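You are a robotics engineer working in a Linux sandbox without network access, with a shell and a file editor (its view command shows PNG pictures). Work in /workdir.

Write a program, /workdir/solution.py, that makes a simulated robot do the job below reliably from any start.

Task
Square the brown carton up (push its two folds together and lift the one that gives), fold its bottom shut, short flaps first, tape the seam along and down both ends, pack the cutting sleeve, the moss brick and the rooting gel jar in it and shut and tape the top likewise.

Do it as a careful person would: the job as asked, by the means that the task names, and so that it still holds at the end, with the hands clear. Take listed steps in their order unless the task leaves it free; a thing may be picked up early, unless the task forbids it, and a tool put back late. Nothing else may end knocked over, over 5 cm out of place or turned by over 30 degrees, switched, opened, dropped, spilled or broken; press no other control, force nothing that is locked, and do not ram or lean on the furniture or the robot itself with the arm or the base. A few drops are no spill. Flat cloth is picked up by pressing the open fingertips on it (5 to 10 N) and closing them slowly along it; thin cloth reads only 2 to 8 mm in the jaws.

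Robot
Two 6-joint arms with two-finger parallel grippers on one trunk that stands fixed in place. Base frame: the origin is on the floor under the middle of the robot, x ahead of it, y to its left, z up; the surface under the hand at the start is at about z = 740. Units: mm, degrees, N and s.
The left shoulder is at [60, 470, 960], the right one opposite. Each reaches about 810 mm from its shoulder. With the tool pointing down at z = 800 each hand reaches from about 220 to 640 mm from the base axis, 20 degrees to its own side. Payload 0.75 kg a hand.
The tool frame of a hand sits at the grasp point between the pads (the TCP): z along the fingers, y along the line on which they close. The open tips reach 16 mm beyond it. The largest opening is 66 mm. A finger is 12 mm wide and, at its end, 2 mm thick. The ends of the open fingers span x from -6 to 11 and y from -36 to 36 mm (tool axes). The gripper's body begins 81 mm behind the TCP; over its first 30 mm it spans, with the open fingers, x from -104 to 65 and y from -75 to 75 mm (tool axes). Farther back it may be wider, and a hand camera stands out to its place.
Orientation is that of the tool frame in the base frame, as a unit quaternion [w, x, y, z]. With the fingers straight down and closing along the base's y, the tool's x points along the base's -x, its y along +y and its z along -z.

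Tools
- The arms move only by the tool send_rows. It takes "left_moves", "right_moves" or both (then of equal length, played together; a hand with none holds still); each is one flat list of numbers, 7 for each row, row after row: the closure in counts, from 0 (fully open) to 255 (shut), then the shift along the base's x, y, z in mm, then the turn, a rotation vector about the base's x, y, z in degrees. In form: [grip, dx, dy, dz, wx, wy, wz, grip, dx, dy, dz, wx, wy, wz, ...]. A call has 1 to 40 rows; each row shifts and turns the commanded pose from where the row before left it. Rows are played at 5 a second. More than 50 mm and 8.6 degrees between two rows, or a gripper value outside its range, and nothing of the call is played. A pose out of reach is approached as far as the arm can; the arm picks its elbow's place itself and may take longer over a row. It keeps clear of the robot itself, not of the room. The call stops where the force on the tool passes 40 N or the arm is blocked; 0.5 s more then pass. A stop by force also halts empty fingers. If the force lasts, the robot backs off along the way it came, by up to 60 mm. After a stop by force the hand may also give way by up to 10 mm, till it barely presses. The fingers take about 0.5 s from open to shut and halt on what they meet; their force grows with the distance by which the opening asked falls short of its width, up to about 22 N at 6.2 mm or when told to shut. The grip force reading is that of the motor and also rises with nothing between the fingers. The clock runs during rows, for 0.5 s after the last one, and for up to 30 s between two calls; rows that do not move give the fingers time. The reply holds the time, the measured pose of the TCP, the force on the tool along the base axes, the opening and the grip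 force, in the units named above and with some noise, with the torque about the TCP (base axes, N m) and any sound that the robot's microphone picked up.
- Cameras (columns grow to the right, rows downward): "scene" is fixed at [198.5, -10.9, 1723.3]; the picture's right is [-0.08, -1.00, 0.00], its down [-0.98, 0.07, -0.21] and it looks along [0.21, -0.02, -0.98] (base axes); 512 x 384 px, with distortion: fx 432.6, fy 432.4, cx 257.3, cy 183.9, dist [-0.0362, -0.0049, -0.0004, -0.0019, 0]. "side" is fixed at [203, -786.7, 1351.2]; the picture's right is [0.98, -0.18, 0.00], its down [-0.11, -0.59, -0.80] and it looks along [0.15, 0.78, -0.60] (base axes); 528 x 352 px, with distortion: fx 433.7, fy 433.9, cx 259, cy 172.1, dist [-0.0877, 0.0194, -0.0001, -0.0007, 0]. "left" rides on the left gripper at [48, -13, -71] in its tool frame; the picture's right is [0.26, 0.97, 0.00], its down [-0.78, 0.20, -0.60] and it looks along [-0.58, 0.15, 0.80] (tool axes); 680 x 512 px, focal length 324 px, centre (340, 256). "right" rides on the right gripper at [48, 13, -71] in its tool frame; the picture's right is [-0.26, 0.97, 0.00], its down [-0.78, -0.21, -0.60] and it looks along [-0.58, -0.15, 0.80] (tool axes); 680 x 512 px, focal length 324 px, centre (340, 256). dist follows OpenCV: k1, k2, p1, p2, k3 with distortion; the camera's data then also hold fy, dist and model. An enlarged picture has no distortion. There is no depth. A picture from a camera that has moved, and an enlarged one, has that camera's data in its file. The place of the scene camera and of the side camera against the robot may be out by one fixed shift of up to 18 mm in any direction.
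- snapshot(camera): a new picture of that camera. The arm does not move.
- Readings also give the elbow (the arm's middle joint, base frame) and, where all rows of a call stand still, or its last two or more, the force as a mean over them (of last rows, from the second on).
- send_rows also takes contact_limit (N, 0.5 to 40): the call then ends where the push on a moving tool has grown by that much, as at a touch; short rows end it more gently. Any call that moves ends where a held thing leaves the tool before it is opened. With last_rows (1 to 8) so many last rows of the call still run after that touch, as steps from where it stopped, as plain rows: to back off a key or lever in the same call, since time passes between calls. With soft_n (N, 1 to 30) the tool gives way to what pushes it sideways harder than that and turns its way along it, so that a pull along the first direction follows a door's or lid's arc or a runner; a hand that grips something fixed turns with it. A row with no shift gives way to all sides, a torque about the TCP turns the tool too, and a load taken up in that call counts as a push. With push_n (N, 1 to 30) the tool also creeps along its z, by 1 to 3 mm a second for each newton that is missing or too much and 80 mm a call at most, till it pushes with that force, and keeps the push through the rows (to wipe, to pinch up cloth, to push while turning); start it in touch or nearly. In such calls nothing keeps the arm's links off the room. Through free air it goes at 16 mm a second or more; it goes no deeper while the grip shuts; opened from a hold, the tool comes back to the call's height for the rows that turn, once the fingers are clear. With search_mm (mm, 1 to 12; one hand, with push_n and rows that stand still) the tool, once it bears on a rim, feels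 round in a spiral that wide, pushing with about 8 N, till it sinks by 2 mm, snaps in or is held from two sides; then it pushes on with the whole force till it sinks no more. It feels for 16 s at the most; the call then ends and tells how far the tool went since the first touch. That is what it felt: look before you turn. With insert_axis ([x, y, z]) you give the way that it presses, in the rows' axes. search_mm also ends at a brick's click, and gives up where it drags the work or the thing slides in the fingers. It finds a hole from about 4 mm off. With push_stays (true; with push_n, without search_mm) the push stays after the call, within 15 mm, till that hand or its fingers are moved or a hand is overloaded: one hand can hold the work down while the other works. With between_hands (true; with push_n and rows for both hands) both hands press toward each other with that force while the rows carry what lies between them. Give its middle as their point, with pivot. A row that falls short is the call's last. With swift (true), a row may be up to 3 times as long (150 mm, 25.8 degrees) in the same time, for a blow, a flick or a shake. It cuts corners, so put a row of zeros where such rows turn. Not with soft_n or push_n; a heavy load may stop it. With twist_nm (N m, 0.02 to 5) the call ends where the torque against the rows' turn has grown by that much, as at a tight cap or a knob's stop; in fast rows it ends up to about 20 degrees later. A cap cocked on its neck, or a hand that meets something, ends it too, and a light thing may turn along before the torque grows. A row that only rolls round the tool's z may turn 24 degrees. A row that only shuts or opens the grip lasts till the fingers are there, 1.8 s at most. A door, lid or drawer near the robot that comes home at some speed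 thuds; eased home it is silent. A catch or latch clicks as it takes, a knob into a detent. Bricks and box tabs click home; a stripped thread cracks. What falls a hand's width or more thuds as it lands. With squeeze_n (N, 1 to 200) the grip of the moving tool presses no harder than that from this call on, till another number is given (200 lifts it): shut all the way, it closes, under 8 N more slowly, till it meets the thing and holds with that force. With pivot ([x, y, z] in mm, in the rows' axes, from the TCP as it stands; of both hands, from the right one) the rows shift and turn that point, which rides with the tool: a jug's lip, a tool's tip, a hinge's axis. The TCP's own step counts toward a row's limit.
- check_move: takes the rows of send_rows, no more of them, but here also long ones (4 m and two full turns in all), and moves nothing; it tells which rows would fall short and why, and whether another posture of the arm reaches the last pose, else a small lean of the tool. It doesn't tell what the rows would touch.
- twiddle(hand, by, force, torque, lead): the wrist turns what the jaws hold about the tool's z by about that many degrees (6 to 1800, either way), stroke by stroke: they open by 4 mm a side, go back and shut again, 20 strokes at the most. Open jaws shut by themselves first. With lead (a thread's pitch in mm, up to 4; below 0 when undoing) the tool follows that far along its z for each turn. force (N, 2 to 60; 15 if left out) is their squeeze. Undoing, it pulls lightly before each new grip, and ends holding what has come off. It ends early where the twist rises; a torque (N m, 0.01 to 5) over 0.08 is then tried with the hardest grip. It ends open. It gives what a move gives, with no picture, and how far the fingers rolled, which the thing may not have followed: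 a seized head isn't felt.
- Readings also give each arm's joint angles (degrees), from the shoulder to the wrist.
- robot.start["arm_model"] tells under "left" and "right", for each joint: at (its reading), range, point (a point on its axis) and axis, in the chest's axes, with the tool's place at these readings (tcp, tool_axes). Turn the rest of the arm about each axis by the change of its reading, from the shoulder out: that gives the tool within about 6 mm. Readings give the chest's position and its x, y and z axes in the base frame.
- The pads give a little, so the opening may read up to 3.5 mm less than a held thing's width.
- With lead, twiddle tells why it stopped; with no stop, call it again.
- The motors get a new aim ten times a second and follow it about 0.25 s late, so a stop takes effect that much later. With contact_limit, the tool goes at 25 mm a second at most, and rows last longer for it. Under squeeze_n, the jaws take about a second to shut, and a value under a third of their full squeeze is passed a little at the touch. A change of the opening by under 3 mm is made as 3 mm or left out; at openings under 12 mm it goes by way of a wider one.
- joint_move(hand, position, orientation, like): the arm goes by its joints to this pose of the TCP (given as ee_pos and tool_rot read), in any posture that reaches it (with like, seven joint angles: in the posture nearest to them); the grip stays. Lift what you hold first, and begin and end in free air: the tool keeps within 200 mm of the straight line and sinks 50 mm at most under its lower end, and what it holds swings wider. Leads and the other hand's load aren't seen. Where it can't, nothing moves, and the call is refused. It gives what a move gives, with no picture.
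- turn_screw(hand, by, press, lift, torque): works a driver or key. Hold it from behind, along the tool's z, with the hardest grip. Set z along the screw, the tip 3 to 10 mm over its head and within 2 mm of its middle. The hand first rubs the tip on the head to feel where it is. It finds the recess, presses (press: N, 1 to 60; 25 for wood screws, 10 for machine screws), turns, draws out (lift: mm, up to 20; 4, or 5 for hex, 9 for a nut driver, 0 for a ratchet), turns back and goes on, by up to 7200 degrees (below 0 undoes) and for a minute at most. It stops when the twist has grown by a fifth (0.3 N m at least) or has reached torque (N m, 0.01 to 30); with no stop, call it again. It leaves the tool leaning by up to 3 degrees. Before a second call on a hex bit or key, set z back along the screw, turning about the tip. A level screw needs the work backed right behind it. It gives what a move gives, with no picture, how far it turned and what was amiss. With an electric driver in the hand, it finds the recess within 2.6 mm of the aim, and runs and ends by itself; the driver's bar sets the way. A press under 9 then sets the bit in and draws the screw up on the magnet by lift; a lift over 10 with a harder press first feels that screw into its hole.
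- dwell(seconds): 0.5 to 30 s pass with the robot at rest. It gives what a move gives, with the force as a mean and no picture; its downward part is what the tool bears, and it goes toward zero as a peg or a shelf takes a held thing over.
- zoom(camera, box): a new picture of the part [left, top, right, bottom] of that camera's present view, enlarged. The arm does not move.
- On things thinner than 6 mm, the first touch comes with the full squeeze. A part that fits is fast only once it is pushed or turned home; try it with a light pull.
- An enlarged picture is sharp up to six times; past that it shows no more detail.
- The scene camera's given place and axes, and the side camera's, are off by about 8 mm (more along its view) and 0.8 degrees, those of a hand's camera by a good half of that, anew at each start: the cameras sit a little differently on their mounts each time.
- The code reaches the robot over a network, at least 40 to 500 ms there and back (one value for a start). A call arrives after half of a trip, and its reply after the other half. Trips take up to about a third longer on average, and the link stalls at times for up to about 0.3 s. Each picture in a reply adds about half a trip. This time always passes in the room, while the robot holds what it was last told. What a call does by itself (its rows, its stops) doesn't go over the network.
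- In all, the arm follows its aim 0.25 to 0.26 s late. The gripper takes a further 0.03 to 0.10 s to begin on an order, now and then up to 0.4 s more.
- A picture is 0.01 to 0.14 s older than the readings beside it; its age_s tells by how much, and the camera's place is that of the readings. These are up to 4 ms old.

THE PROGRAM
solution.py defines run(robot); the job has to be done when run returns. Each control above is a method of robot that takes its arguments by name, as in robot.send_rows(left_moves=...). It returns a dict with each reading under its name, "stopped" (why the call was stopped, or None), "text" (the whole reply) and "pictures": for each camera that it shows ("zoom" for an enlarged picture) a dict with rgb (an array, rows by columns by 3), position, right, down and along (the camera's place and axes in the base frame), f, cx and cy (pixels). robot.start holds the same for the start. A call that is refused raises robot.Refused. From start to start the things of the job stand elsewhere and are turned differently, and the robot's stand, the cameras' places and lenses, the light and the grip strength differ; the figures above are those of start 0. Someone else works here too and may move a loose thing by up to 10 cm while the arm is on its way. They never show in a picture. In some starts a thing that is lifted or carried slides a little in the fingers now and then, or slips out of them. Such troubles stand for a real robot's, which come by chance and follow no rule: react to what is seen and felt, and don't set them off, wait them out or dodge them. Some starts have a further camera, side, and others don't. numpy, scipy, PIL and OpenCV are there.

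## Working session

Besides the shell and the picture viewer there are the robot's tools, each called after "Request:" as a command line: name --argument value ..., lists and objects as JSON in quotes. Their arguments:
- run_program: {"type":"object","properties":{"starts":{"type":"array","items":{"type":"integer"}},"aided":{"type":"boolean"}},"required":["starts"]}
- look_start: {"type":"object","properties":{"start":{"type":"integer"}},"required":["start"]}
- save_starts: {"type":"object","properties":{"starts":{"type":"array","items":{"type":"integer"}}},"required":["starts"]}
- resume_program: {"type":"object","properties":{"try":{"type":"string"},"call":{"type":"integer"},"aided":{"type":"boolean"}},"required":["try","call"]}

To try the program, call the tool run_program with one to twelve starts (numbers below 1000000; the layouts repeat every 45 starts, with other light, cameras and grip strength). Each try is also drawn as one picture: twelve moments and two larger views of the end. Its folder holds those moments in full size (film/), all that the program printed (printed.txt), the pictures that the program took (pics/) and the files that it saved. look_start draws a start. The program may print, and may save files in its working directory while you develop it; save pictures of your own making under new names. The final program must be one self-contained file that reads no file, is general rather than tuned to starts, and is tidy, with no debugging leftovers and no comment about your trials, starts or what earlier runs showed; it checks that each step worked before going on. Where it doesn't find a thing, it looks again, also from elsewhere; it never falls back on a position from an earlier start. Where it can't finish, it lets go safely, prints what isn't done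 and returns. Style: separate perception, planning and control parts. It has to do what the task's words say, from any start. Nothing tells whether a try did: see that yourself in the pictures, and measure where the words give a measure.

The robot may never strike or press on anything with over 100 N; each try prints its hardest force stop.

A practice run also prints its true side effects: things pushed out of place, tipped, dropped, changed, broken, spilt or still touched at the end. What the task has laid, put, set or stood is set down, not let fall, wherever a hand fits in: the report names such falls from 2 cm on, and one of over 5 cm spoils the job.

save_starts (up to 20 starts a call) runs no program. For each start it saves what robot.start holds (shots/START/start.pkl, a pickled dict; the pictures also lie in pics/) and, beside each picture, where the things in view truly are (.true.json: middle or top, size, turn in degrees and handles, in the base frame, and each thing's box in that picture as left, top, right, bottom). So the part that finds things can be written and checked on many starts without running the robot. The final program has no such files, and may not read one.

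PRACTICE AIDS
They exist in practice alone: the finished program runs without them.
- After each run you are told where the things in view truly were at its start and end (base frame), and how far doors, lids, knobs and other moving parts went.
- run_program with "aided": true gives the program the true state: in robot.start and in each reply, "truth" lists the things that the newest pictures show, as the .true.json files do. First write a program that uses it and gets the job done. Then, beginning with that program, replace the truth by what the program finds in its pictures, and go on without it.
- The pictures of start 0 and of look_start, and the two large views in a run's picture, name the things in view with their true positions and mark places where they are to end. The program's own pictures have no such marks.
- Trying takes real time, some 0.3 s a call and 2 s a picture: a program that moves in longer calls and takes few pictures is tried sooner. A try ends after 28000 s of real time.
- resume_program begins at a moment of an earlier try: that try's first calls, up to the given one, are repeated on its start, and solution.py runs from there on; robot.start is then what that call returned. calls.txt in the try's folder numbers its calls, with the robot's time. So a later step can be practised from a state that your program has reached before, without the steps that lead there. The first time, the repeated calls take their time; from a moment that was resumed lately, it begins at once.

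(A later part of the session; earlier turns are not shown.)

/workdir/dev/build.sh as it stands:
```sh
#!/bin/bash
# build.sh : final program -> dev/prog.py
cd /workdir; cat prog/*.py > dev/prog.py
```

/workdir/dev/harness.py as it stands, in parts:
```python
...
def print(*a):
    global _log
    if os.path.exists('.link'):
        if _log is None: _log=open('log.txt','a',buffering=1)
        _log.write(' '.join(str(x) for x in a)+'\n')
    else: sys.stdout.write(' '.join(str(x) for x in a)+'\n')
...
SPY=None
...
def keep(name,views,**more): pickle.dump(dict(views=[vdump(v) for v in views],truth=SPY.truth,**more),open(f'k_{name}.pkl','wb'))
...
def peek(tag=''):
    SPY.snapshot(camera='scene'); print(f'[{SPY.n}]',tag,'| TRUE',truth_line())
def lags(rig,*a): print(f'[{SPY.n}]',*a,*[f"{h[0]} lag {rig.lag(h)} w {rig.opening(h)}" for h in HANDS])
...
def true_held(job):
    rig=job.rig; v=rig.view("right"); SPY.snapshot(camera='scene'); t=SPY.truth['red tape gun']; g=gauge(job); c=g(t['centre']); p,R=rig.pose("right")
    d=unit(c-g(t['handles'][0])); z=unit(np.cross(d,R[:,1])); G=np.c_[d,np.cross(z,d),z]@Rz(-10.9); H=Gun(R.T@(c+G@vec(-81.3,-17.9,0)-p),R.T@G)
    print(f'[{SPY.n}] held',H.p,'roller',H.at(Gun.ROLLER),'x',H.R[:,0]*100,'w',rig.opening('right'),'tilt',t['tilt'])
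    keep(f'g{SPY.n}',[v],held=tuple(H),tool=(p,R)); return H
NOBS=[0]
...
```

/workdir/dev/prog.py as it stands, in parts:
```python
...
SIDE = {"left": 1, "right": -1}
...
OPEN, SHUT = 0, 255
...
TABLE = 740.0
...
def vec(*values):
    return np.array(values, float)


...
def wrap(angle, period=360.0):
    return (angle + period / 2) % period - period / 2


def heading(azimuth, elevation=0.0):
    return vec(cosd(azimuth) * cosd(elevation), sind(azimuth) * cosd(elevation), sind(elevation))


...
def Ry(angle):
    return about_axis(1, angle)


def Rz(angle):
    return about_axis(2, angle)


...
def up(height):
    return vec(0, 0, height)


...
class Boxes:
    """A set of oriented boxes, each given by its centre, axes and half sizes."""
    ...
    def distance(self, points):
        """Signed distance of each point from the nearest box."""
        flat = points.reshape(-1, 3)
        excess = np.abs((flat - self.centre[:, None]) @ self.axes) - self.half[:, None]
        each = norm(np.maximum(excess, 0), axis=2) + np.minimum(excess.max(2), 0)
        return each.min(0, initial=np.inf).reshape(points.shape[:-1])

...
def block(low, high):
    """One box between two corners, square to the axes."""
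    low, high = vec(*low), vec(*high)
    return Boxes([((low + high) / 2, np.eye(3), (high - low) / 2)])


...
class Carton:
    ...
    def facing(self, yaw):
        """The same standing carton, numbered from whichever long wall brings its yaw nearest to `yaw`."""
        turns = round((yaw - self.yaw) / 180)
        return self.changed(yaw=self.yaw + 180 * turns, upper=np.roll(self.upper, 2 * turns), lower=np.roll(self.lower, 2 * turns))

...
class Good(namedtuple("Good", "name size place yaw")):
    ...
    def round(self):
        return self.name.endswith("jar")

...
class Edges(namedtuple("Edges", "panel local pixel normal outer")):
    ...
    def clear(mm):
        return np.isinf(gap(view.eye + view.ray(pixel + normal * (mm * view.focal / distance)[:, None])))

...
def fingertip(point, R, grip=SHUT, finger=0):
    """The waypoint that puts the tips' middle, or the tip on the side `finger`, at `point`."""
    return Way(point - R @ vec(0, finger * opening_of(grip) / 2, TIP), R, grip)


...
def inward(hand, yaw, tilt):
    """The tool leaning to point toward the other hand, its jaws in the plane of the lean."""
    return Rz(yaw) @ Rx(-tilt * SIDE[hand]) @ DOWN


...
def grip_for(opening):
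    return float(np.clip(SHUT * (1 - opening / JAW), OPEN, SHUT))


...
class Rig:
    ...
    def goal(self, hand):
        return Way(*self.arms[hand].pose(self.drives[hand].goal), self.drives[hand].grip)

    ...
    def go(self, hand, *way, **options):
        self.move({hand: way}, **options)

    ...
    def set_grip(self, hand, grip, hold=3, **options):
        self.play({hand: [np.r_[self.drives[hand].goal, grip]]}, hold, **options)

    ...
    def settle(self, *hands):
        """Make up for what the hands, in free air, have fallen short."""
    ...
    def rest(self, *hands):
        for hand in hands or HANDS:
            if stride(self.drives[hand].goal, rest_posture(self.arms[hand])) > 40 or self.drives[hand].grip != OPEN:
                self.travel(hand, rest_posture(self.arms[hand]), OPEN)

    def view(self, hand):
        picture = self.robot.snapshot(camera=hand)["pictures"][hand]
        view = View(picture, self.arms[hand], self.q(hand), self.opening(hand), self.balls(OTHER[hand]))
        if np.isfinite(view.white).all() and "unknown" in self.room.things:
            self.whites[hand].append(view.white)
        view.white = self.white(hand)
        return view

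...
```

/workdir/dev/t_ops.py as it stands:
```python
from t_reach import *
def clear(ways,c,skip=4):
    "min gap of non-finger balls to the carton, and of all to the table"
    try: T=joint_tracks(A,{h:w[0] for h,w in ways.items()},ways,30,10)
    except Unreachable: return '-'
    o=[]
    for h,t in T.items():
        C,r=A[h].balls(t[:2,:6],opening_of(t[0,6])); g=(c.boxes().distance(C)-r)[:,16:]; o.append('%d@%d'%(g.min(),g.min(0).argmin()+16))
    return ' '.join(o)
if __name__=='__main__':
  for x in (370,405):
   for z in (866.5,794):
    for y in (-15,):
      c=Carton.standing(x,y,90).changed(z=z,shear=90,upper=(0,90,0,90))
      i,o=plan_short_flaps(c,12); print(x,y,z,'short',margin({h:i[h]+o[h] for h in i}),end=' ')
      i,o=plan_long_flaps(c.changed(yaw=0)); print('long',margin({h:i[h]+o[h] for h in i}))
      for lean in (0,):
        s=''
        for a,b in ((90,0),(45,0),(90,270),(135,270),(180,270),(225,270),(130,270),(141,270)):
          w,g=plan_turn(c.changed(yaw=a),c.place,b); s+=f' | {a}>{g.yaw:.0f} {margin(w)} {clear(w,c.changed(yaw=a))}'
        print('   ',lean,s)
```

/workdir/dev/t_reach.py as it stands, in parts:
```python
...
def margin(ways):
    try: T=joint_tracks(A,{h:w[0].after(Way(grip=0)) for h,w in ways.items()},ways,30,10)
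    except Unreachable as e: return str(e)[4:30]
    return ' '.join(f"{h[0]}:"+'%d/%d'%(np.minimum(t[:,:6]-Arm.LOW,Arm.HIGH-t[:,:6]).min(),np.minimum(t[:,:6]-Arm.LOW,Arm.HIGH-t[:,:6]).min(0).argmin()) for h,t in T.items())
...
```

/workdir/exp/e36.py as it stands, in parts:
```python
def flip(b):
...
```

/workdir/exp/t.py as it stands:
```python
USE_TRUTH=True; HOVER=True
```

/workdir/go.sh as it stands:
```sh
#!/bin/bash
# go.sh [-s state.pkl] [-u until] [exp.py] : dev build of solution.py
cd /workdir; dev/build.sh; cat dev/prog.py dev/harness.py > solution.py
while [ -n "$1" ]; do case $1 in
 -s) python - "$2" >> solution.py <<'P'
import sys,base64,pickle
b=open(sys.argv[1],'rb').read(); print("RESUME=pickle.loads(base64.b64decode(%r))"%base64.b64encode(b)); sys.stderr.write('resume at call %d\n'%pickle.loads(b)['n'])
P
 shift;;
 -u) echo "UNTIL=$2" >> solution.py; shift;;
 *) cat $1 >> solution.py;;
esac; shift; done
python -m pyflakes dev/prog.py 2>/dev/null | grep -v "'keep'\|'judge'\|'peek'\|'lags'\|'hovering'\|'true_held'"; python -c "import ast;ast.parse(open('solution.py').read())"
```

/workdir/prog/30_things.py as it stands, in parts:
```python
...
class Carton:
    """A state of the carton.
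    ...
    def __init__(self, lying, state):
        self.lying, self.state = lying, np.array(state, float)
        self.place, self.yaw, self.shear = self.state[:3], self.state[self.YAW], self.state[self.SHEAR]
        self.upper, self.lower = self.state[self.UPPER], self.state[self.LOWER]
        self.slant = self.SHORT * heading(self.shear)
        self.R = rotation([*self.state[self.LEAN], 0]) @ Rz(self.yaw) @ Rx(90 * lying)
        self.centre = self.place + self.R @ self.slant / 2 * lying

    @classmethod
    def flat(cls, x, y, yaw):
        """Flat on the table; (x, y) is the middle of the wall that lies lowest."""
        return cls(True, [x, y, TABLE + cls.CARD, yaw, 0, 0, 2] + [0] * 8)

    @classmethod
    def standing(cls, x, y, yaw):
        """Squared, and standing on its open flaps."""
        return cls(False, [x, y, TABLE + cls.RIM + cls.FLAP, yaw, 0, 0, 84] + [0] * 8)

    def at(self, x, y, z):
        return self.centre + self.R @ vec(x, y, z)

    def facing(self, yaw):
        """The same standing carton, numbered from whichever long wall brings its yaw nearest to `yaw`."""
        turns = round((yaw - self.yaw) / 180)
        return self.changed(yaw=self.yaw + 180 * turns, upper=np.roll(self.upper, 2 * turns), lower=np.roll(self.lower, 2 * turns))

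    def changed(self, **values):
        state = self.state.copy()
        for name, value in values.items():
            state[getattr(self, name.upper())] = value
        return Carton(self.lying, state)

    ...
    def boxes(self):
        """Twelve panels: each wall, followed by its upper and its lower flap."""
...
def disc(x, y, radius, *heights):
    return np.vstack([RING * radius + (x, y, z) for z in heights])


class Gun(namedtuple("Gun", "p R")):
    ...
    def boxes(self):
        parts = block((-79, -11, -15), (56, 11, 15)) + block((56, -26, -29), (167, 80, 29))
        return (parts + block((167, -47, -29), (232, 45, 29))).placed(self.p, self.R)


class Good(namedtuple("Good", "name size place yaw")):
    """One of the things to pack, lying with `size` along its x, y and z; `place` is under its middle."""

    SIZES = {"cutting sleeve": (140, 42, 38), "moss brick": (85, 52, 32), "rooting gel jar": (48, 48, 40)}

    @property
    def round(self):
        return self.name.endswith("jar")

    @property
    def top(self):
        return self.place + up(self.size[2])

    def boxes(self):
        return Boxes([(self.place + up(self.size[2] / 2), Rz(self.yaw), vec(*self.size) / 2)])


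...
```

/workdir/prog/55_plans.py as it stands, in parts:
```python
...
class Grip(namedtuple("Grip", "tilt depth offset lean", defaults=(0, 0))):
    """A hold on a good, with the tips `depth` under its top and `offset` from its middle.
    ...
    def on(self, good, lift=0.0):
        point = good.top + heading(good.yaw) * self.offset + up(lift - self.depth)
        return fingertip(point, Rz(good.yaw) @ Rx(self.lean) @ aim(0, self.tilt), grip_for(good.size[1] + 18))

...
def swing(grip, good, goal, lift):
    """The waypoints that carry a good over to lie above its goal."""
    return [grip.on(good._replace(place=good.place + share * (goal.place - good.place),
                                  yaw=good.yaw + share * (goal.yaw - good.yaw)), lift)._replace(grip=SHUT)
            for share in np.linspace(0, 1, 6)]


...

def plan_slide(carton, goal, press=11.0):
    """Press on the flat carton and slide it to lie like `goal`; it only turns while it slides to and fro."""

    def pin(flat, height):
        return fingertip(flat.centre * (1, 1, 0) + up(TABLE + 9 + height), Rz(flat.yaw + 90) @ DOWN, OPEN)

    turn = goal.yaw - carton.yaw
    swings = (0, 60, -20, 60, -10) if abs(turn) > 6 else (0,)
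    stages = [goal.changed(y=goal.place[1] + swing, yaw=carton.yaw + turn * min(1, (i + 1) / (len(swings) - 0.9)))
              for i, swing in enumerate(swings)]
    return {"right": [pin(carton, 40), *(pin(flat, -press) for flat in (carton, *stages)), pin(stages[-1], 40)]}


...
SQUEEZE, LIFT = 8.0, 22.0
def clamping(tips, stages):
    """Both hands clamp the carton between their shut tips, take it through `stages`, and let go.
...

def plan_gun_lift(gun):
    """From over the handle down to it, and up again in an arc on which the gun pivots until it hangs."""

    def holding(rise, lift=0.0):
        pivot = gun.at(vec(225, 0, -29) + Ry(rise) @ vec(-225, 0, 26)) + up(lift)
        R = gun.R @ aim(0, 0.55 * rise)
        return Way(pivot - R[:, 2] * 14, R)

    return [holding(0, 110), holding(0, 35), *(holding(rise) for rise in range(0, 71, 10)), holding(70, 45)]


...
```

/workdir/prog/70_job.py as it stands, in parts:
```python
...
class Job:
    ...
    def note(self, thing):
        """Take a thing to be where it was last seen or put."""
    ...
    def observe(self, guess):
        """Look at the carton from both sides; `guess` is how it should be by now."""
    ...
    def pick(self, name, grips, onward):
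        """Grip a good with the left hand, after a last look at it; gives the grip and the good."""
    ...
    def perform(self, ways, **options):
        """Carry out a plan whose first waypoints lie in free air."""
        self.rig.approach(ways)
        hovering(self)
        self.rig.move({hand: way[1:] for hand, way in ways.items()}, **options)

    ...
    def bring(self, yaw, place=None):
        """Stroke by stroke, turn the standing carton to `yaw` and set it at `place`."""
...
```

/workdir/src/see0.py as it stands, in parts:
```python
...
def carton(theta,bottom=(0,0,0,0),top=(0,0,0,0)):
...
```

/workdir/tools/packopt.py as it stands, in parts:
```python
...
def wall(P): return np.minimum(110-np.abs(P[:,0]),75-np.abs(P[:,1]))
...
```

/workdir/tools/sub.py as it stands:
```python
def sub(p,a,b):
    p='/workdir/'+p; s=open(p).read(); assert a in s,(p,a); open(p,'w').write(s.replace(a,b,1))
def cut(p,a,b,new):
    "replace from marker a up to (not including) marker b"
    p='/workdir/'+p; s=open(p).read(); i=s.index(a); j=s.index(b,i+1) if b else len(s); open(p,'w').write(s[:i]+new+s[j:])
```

View /workdir/view/a.png

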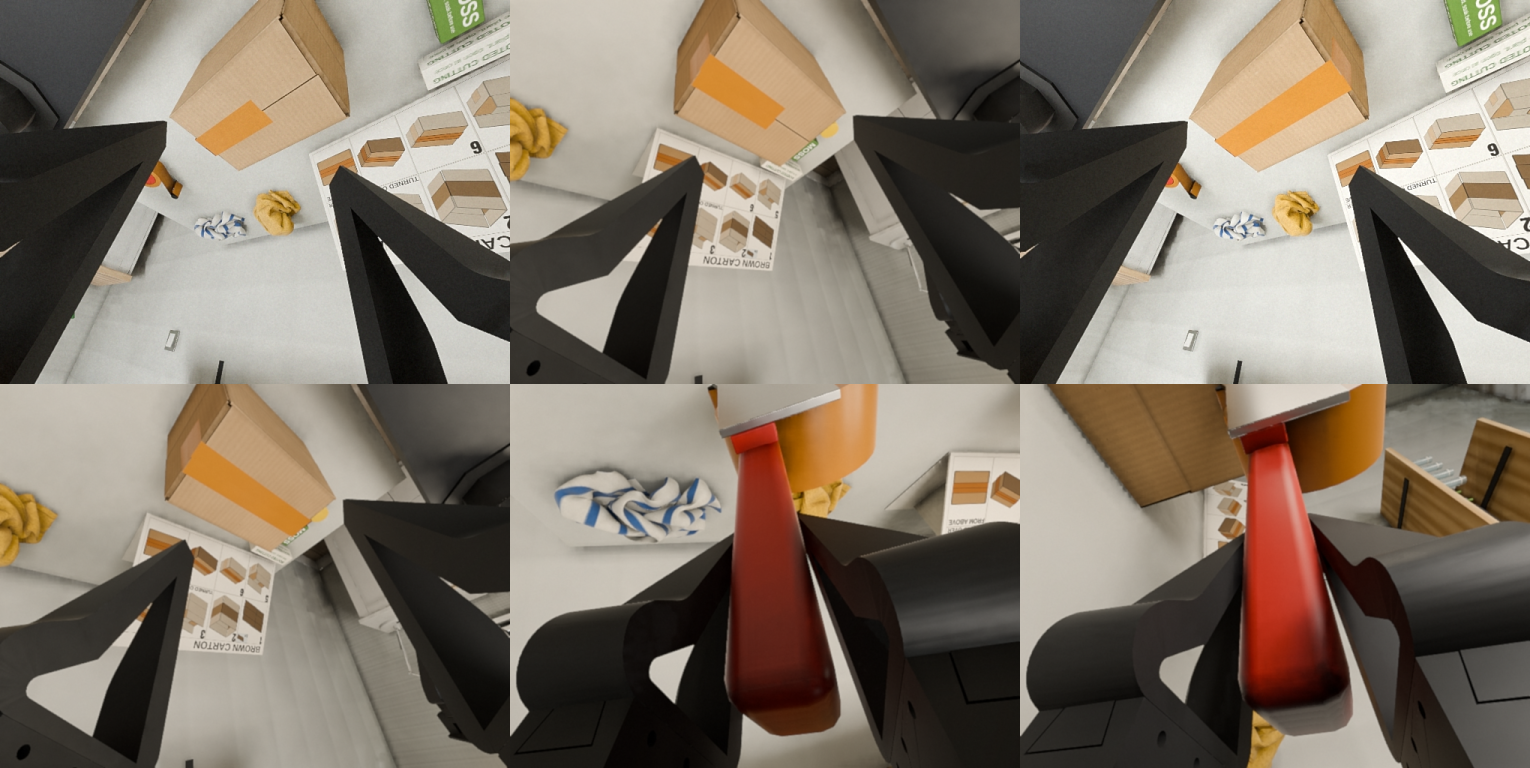

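```bash
cd /workdir
cat > /tmp/e1.py <<'P'
from sub import *
sub('prog/55_plans.py','def plan_gun_lift','''def plan_roll(carton, goal, turn):
    """One stroke that clamps the end walls and rolls the carton by a quarter `turn` about its length, onto `goal`."""
    start, end = carton.centre, goal.centre
    yaw = wrap(carton.yaw - 90, 180)
    held = -13 * carton.R[:, 2] @ Rz(yaw)
    corners = (carton.boxes().corners().reshape(-1, 3) - start) @ Rz(yaw)

    def tips(hand, stage, out):
        share, lift = stage
        axes = Rz(yaw * (1 - share))
        middle = start + share * (end - start)
        middle[2] = TABLE + lift - (corners @ Ry(turn * share).T)[:, 2].min()
        point = middle + axes @ (Ry(turn * share) @ held + vec(0, SIDE[hand] * (Carton.LONG / 2 + Carton.CARD + out), 0))
        return fingertip(point, axes @ Ry(turn * (share - 0.5)) @ inward(hand, 0, 46))

    return clamping(tips, [(0, 0), *((share, LIFT) for share in np.linspace(0, 1, 13)), (1, 0)])


def plan_gun_lift''')
sub('prog/30_things.py','''    def at(self, x, y, z):''','''    @classmethod
    def on_its_side(cls, x, y, yaw):
        """Shut at its upper end, and lying on a long wall."""
        return cls(True, [x, y, TABLE + cls.CARD, yaw, 0, 0, 90] + [90] * 4 + [0] * 4)

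    @classmethod
    def upright(cls, x, y, yaw):
        """Standing on its shut bottom."""
        return cls(False, [x, y, TABLE + cls.RIM + cls.CARD, yaw, 0, 0, 90] + [0] * 4 + [90] * 4)

    def at(self, x, y, z):''')
P
PYTHONPATH=tools python /tmp/e1.py; ./go.sh; cd dev; cat > t_pack.py <<'P'
from t_ops import *
for x in (370,405):
  for y in (-15,-45):
    a=Carton.standing(x,y,90).changed(shear=90,upper=90); b=Carton.on_its_side(x,y,-90); c=Carton.upright(x,y,90)
    print(x,y,margin(plan_roll(a,b,-90)),margin(plan_roll(b,c,-90)),margin(plan_roll(b.changed(yaw=90),c,90)),margin(plan_roll(b.changed(yaw=-75),c,-90)))
def surf(lo,hi,n=5):
    g=np.array(list(itertools.product(*[np.linspace(a,b,max(2,int((b-a)/8)+1)) for a,b in zip(lo,hi)]))); return g
S=np.array([heading(a,e) for a in range(0,360,30) for e in (-60,-30,0,30,60)])
PARTS=dict(rail=surf((-12,-75,-111),(28,75,-81)),d405=surf((-104,-21,-147),(-50,21,-100)),cam=np.vstack([S*13+(52,-13,-86),surf((20,-25,-111),(55,0,-90))]),body=disc(0,0,28,*range(-220,-110,10)),
  fing=np.vstack([surf((-33,s*42,-56),(25,s*42+1,-50)) for s in (-1.3,1.3)]))
def gaps(c,way,good=None):
    B=c.boxes(); o={k:B.distance(way.p+v@way.R.T).min() for k,v in PARTS.items()}
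    if good is not None: o['good']=Boxes([b for i,b in enumerate(B) if i%3<2]).distance(way.p+good@way.R.T).min()
    return ' '.join(f'{k}={v:.0f}' for k,v in o.items())
c=Carton.upright(370,10,90)
if __name__=='__main__':
  for name,u,v,yaw0,off,tilt in (("cutting sleeve",-33,0,0,24,24),("moss brick",26,30,0,-5,24),("rooting gel jar",26,-40,180,0,24),("rooting gel jar",26,-40,180,0,30)):
    size=Good.SIZES[name]; g=Good(name,size,vec(370+v,10+u,747),yaw0); grip=Grip(tilt,14,off); w=grip.on(g)
    pts=(g.place+surf(-vec(*size)/2*(1,1,0),vec(*size)*(.5,.5,1))*(0.8 if g.round else 1)-w.p)@w.R
    print(name)
    for lift in (8,15,30,50,70,90,120,170): print('  ',lift,gaps(c,grip.on(g,lift),pts))
P
python t_pack.py
```

```text
370 -15 l:0/4 r:4/4 l:2/3 r:5/4 l:0/3 r:4/4 left arm's joints do not a
370 -45 left arm's joints do not a left arm's joints do not a left arm's joints do not a left arm's joints do not a
405 -15 l:1/4 r:4/4 l:3/4 r:6/4 l:2/4 r:5/4 l:0/4 r:1/1
405 -45 left arm's joints do not a l:0/4 r:9/4 left arm's joints do not a left arm's joints do not a
cutting sleeve
   8 rail=2 d405=7 cam=-2 body=6 fing=22 good=5
   15 rail=2 d405=14 cam=-2 body=8 fing=22 good=5
   30 rail=2 d405=28 cam=-2 body=14 fing=22 good=5
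   50 rail=2 d405=46 cam=-2 body=22 fing=22 good=5
   70 rail=2 d405=64 cam=-2 body=38 fing=22 good=5
   90 rail=21 d405=82 cam=3 body=56 fing=22 good=5
   120 rail=51 d405=110 cam=31 body=85 fing=33 good=5
   170 rail=101 d405=156 cam=80 body=135 fing=77 good=5
moss brick
   8 rail=9 d405=2 cam=-2 body=3 fing=28 good=3
   15 rail=9 d405=8 cam=-2 body=7 fing=28 good=3
   30 rail=9 d405=22 cam=-2 body=12 fing=28 good=3
   50 rail=9 d405=40 cam=-2 body=20 fing=28 good=3
   70 rail=9 d405=58 cam=-2 body=33 fing=28 good=3
   90 rail=18 d405=77 cam=1 body=51 fing=28 good=3
   120 rail=46 d405=104 cam=25 body=80 fing=34 good=3
   170 rail=96 d405=150 cam=74 body=129 fing=74 good=3
rooting gel jar
   8 rail=9 d405=4 cam=13 body=20 fing=29 good=16
   15 rail=9 d405=9 cam=13 body=23 fing=29 good=16
   30 rail=9 d405=23 cam=13 body=29 fing=29 good=16
   50 rail=9 d405=41 cam=13 body=37 fing=29 good=16
   70 rail=10 d405=60 cam=13 body=49 fing=29 good=16
   90 rail=25 d405=78 cam=17 body=65 fing=29 good=16
   120 rail=54 d405=105 cam=39 body=92 fing=39 good=16
   170 rail=104 d405=153 cam=85 body=140 fing=82 good=16
rooting gel jar
   8 rail=9 d405=13 cam=4 body=3 fing=29 good=16
   15 rail=9 d405=19 cam=4 body=7 fing=29 good=16
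   30 rail=9 d405=32 cam=4 body=13 fing=29 good=16
   50 rail=9 d405=49 cam=4 body=23 fing=29 good=16
   70 rail=9 d405=66 cam=6 body=35 fing=29 good=16
   90 rail=18 d405=84 cam=8 body=52 fing=29 good=16
   120 rail=47 d405=110 cam=27 body=80 fing=36 good=16
   170 rail=96 d405=156 cam=74 body=128 fing=77 good=16
```

```bash
cd /workdir/dev; cat > t_roll.py <<'P'
from t_pack import *
import prog
src=open('prog.py').read(); f=src[src.index('def plan_roll'):src.index('def plan_gun_lift')]
goods=block((270,185,740),(600,400,782))
for tilt,bias in ((46,0),(50,0),(50,8),(48,12),(52,0)):
  ns=dict(vars(prog)); exec(f.replace('46',str(tilt)).replace('Ry(turn * (share - 0.5))',f'Ry(turn * (share - 0.5)+{bias})'),ns); pr=ns['plan_roll']
  for x,y in ((370,-15),(405,-15),(370,0)):
    a=Carton.standing(x,y,90).changed(shear=90,upper=90); b=Carton.on_its_side(x,y,-90); c=Carton.upright(x,y,90)
    w2=pr(b,c,-90); P=np.vstack(list(PARTS.values()))
    print(tilt,bias,x,y,margin(pr(a,b,-90)),margin(w2),'goods',min(goods.distance(w.p+P@w.R.T).min() for w in w2['left']).round(),'table',min((w.p+P@w.R.T)[:,2].min() for w in w2['left']).round())
P
python t_roll.py
```

```text
370 -15 l:0/4 r:4/4 l:2/3 r:5/4 l:0/3 r:4/4 left arm's joints do not a
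370 -45 left arm's joints do not a left arm's joints do not a left arm's joints do not a left arm's joints do not a
405 -15 l:1/4 r:4/4 l:3/4 r:6/4 l:2/4 r:5/4 l:0/4 r:1/1
405 -45 left arm's joints do not a l:0/4 r:9/4 left arm's joints do not a left arm's joints do not a
46 0 370 -15 l:0/4 r:4/4 l:2/3 r:5/4 goods 9.0 table 791.0
46 0 405 -15 l:1/4 r:4/4 l:3/4 r:6/4 goods 9.0 table 791.0
46 0 370 0 l:2/4 r:2/4 l:4/4 r:4/4 goods 9.0 table 791.0
50 0 370 -15 l:7/4 r:10/4 l:8/4 r:11/4 goods 4.0 table 786.0
50 0 405 -15 l:7/4 r:10/4 l:9/4 r:12/4 goods 4.0 table 786.0
50 0 370 0 l:8/4 r:8/4 l:9/4 r:9/4 goods 4.0 table 786.0
50 8 370 -15 l:7/4 r:10/4 l:8/4 r:11/4 goods -11.0 table 771.0
50 8 405 -15 l:8/4 r:11/4 l:9/4 r:12/4 goods -11.0 table 771.0
50 8 370 0 l:9/4 r:9/4 l:10/4 r:10/4 goods -11.0 table 771.0
48 12 370 -15 l:5/4 r:8/4 l:6/4 r:9/4 goods -17.0 table 765.0
48 12 405 -15 l:6/4 r:9/4 l:6/4 r:9/4 goods -17.0 table 765.0
48 12 370 0 l:6/4 r:6/4 l:7/4 r:7/4 goods -17.0 table 765.0
52 0 370 -15 l:9/4 r:12/4 l:11/4 r:14/4 goods 2.0 table 784.0
52 0 405 -15 l:10/4 r:13/4 l:12/4 r:14/4 goods 2.0 table 784.0
52 0 370 0 l:11/4 r:11/4 l:12/4 r:12/4 goods 2.0 table 784.0
```

```bash
cd /workdir && cat > /tmp/e1.py <<'P'
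from sub import *
sub('prog/55_plans.py','inward(hand, 0, 46)','inward(hand, 0, 49)')
sub('prog/55_plans.py','held = -13 *','held = -20 *')
sub('prog/55_plans.py','def plan_slide','''class Stowage(namedtuple("Stowage", "along across yaw grip twist")):
    """A good's place in the upright carton, clear of the short flaps' sweep, and how it gets there.

    It passes the flaps' edges turned by `twist`, and the hand stands straighter while its camera passes them.
    """

    def goal(self, good, carton):
        place = carton.at(self.along, -self.across, 0) * (1, 1, 0) + up(TABLE + 2 * Carton.CARD)
        return good._replace(place=place, yaw=carton.yaw - 90 + self.yaw)

    def ways(self, good, carton):
        """From the pick over the flaps, and from there down."""
        goal = self.goal(good, carton)
        entry = goal._replace(place=goal.place - heading(carton.yaw - 90) * self.across / 3, yaw=goal.yaw + self.twist)
        steep = self.grip._replace(tilt=self.grip.tilt - 7)
        over = [self.grip.on(good, 50), *swing(self.grip, good._replace(place=good.place + up(7)), entry, 192)]
        down = [self.grip.on(entry, 145), steep.on(goal, 110), steep.on(goal, 65), self.grip.on(goal, 35), self.grip.on(goal, 9)]
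        return [[way._replace(grip=SHUT) for way in part] for part in (over, down)]


STOWAGE = {"cutting sleeve": Stowage(-28, 0, 0, Grip(21, 12, 26), -50),
           "moss brick": Stowage(28, 28, 0, Grip(21, 12, -2), 0),
           "rooting gel jar": Stowage(28, -42, -180, Grip(22, 14, 0), 0)}


def plan_slide''')
cut('prog/70_job.py','    STEPS',None,'''    def flip(self):
        x, y, _ = self.site
        for goal in (Carton.on_its_side(x, y, -90), Carton.upright(x, y, 90)):
            self.perform(plan_roll(self.carton, goal, -90), step=8, turn=4)
            self.observe(goal)

    def pack(self):
        rig = self.rig
        self.note(self.carton.facing(90))
        self.bring(90, self.site + vec(0, 30, 0))
        rig.rest("right")
        for name, stowage in STOWAGE.items():
            carton = self.carton.facing(90)
            _, good = self.pick(name, [stowage.grip], lambda _, good: sum(stowage.ways(good, carton), []))
            over, down = stowage.ways(good, carton)
            rig.laden.add("left")
            rig.go("left", *over, step=20)
            rig.settle("left")
            keep(f"over{SPY.n}", [rig.view("left")]); peek("over")
            for way in down:
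                rig.go("left", way, step=8, turn=4)
                lags(rig, "down")
            peek("down")
            rig.laden.clear()
            rig.set_grip("left", grip_for(good.size[1] + 7), squeeze_n=200)
            rig.go("left", *(way._replace(grip=None) for way in down[-2:0:-1]), over[-1]._replace(grip=None), step=15)
            keep(f"in{SPY.n}", [rig.view("left")]); peek(f"packed {stowage.goal(good, carton).place}")
            self.observe(carton)

    STEPS = ("calibrate", "survey", "park", "place_flat", "square", "stand_up", "short_flaps", "long_flaps",
             "tape_half", "about", "tape_half", "flip", "pack", "short_flaps", "long_flaps", "tape_half", "about", "tape_half")
''')
sub('dev/harness.py',"keep(f'g{SPY.n}',[v],held=tuple(H),tool=(p,R))","keep(f'g{SPY.n}',[v,rig.view('left')],held=tuple(H),tool=(p,R))")
P
PYTHONPATH=tools python /tmp/e1.py; sed -i "s/'true_held'\"/'true_held'\\\\|'SPY'\"/" go.sh;  echo "USE_TRUTH=True; HOVER=True; GOODS=True" > exp/t.py; ./go.sh -s runs/074_start21/st_10.pkl exp/t.py; cd dev; cat > t_p2.py <<'P'
from t_pack import *
for x,y in ((370,15),(405,15),(405,35)):
  c=Carton.upright(x,y,90)
  for name,s in STOWAGE.items():
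    for yaw in ((0,-90) if 'jar' not in name else (0,-180)):
      g=Good(name,Good.SIZES[name],vec(470,250,740),yaw); o,d=s.ways(g,c); print(x,y,name,yaw,margin({'left':[s.grip.on(g)]+o+d}))
    if x==370:
      w=s.grip.on(g); pts=(g.place+surf(-vec(*g.size)/2*(1,1,0),vec(*g.size)*(.5,.5,1))*(0.8 if g.round else 1)@Rz(g.yaw).T-w.p)@w.R
      for w in o[-1:]+d: print('     ',gaps(c,w,pts))
P
python t_p2.py | tail -n +4
```

```text
405 -45 l:3/4 r:12/4 l:4/4 r:13/4 l:3/4 r:12/4 l:1/4 r:3/1
370 15 cutting sleeve 0 l:8/4
370 15 cutting sleeve -90 l:14/1
      rail=125 d405=175 cam=111 body=166 fing=99 good=23
      rail=78 d405=130 cam=66 body=121 fing=54 good=14
      rail=54 d405=91 cam=43 body=97 fing=36 good=3
      rail=11 d405=48 cam=13 body=59 fing=27 good=3
      rail=7 d405=29 cam=3 body=26 fing=27 good=5
      rail=7 d405=4 cam=3 body=17 fing=27 good=5
370 15 moss brick 0 l:5/4
370 15 moss brick -90 l:22/4
      rail=123 d405=173 cam=102 body=156 fing=98 good=23
      rail=76 d405=129 cam=55 body=110 fing=54 good=14
      rail=48 d405=86 cam=38 body=91 fing=32 good=3
      rail=7 d405=42 cam=13 body=55 fing=26 good=3
      rail=7 d405=23 cam=3 body=24 fing=26 good=5
      rail=7 d405=2 cam=3 body=15 fing=26 good=5
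370 15 rooting gel jar 0 left arm's joints do not a
370 15 rooting gel jar -180 left arm's joints do not a
      rail=128 d405=176 cam=108 body=162 fing=104 good=33
      rail=81 d405=131 cam=62 body=116 fing=60 good=28
      rail=53 d405=89 cam=49 body=102 fing=36 good=13
      rail=10 d405=45 cam=28 body=69 fing=18 good=13
      rail=7 d405=24 cam=18 body=38 fing=27 good=14
      rail=7 d405=1 cam=18 body=29 fing=27 good=14
405 15 cutting sleeve 0 l:2/2
405 15 cutting sleeve -90 l:2/2
405 15 moss brick 0 l:5/4
405 15 moss brick -90 l:20/1
405 15 rooting gel jar 0 left arm's joints do not a
405 15 rooting gel jar -180 left arm's joints do not a
405 35 cutting sleeve 0 l:8/4
405 35 cutting sleeve -90 l:14/2
405 35 moss brick 0 l:5/4
405 35 moss brick -90 l:22/4
405 35 rooting gel jar 0 left arm's joints do not a
405 35 rooting gel jar -180 left arm's joints do not aresume at call 495
```

```bash
cd /workdir && ls && wc -l prog/*.py && cat go.sh
```

```text
dev
exp
go.sh
mk.sh
old
pics
prog
runs
shots
solution.py
src
start0
tools
view
   39 prog/00_head.py
  159 prog/10_geometry.py
  114 prog/20_arm.py
  131 prog/30_things.py
  236 prog/40_view.py
   64 prog/42_carton.py
  152 prog/44_goods.py
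  202 prog/50_motion.py
  319 prog/55_plans.py
  179 prog/60_rig.py
  318 prog/70_job.py
 1913 total
#!/bin/bash
# go.sh [-s state.pkl] [-u until] [exp.py] : dev build of solution.py
cd /workdir; dev/build.sh; cat dev/prog.py dev/harness.py > solution.py
while [ -n "$1" ]; do case $1 in
 -s) python - "$2" >> solution.py <<'P'
import sys,base64,pickle
b=open(sys.argv[1],'rb').read(); print("RESUME=pickle.loads(base64.b64decode(%r))"%base64.b64encode(b)); sys.stderr.write('resume at call %d\n'%pickle.loads(b)['n'])
P
 shift;;
 -u) echo "UNTIL=$2" >> solution.py; shift;;
 *) cat $1 >> solution.py;;
esac; shift; done
python -m pyflakes dev/prog.py 2>/dev/null | grep -v "'keep'\|'judge'\|'peek'\|'lags'\|'hovering'\|'true_held'\|'SPY'"; python -c "import ast;ast.parse(open('solution.py').read())"
```

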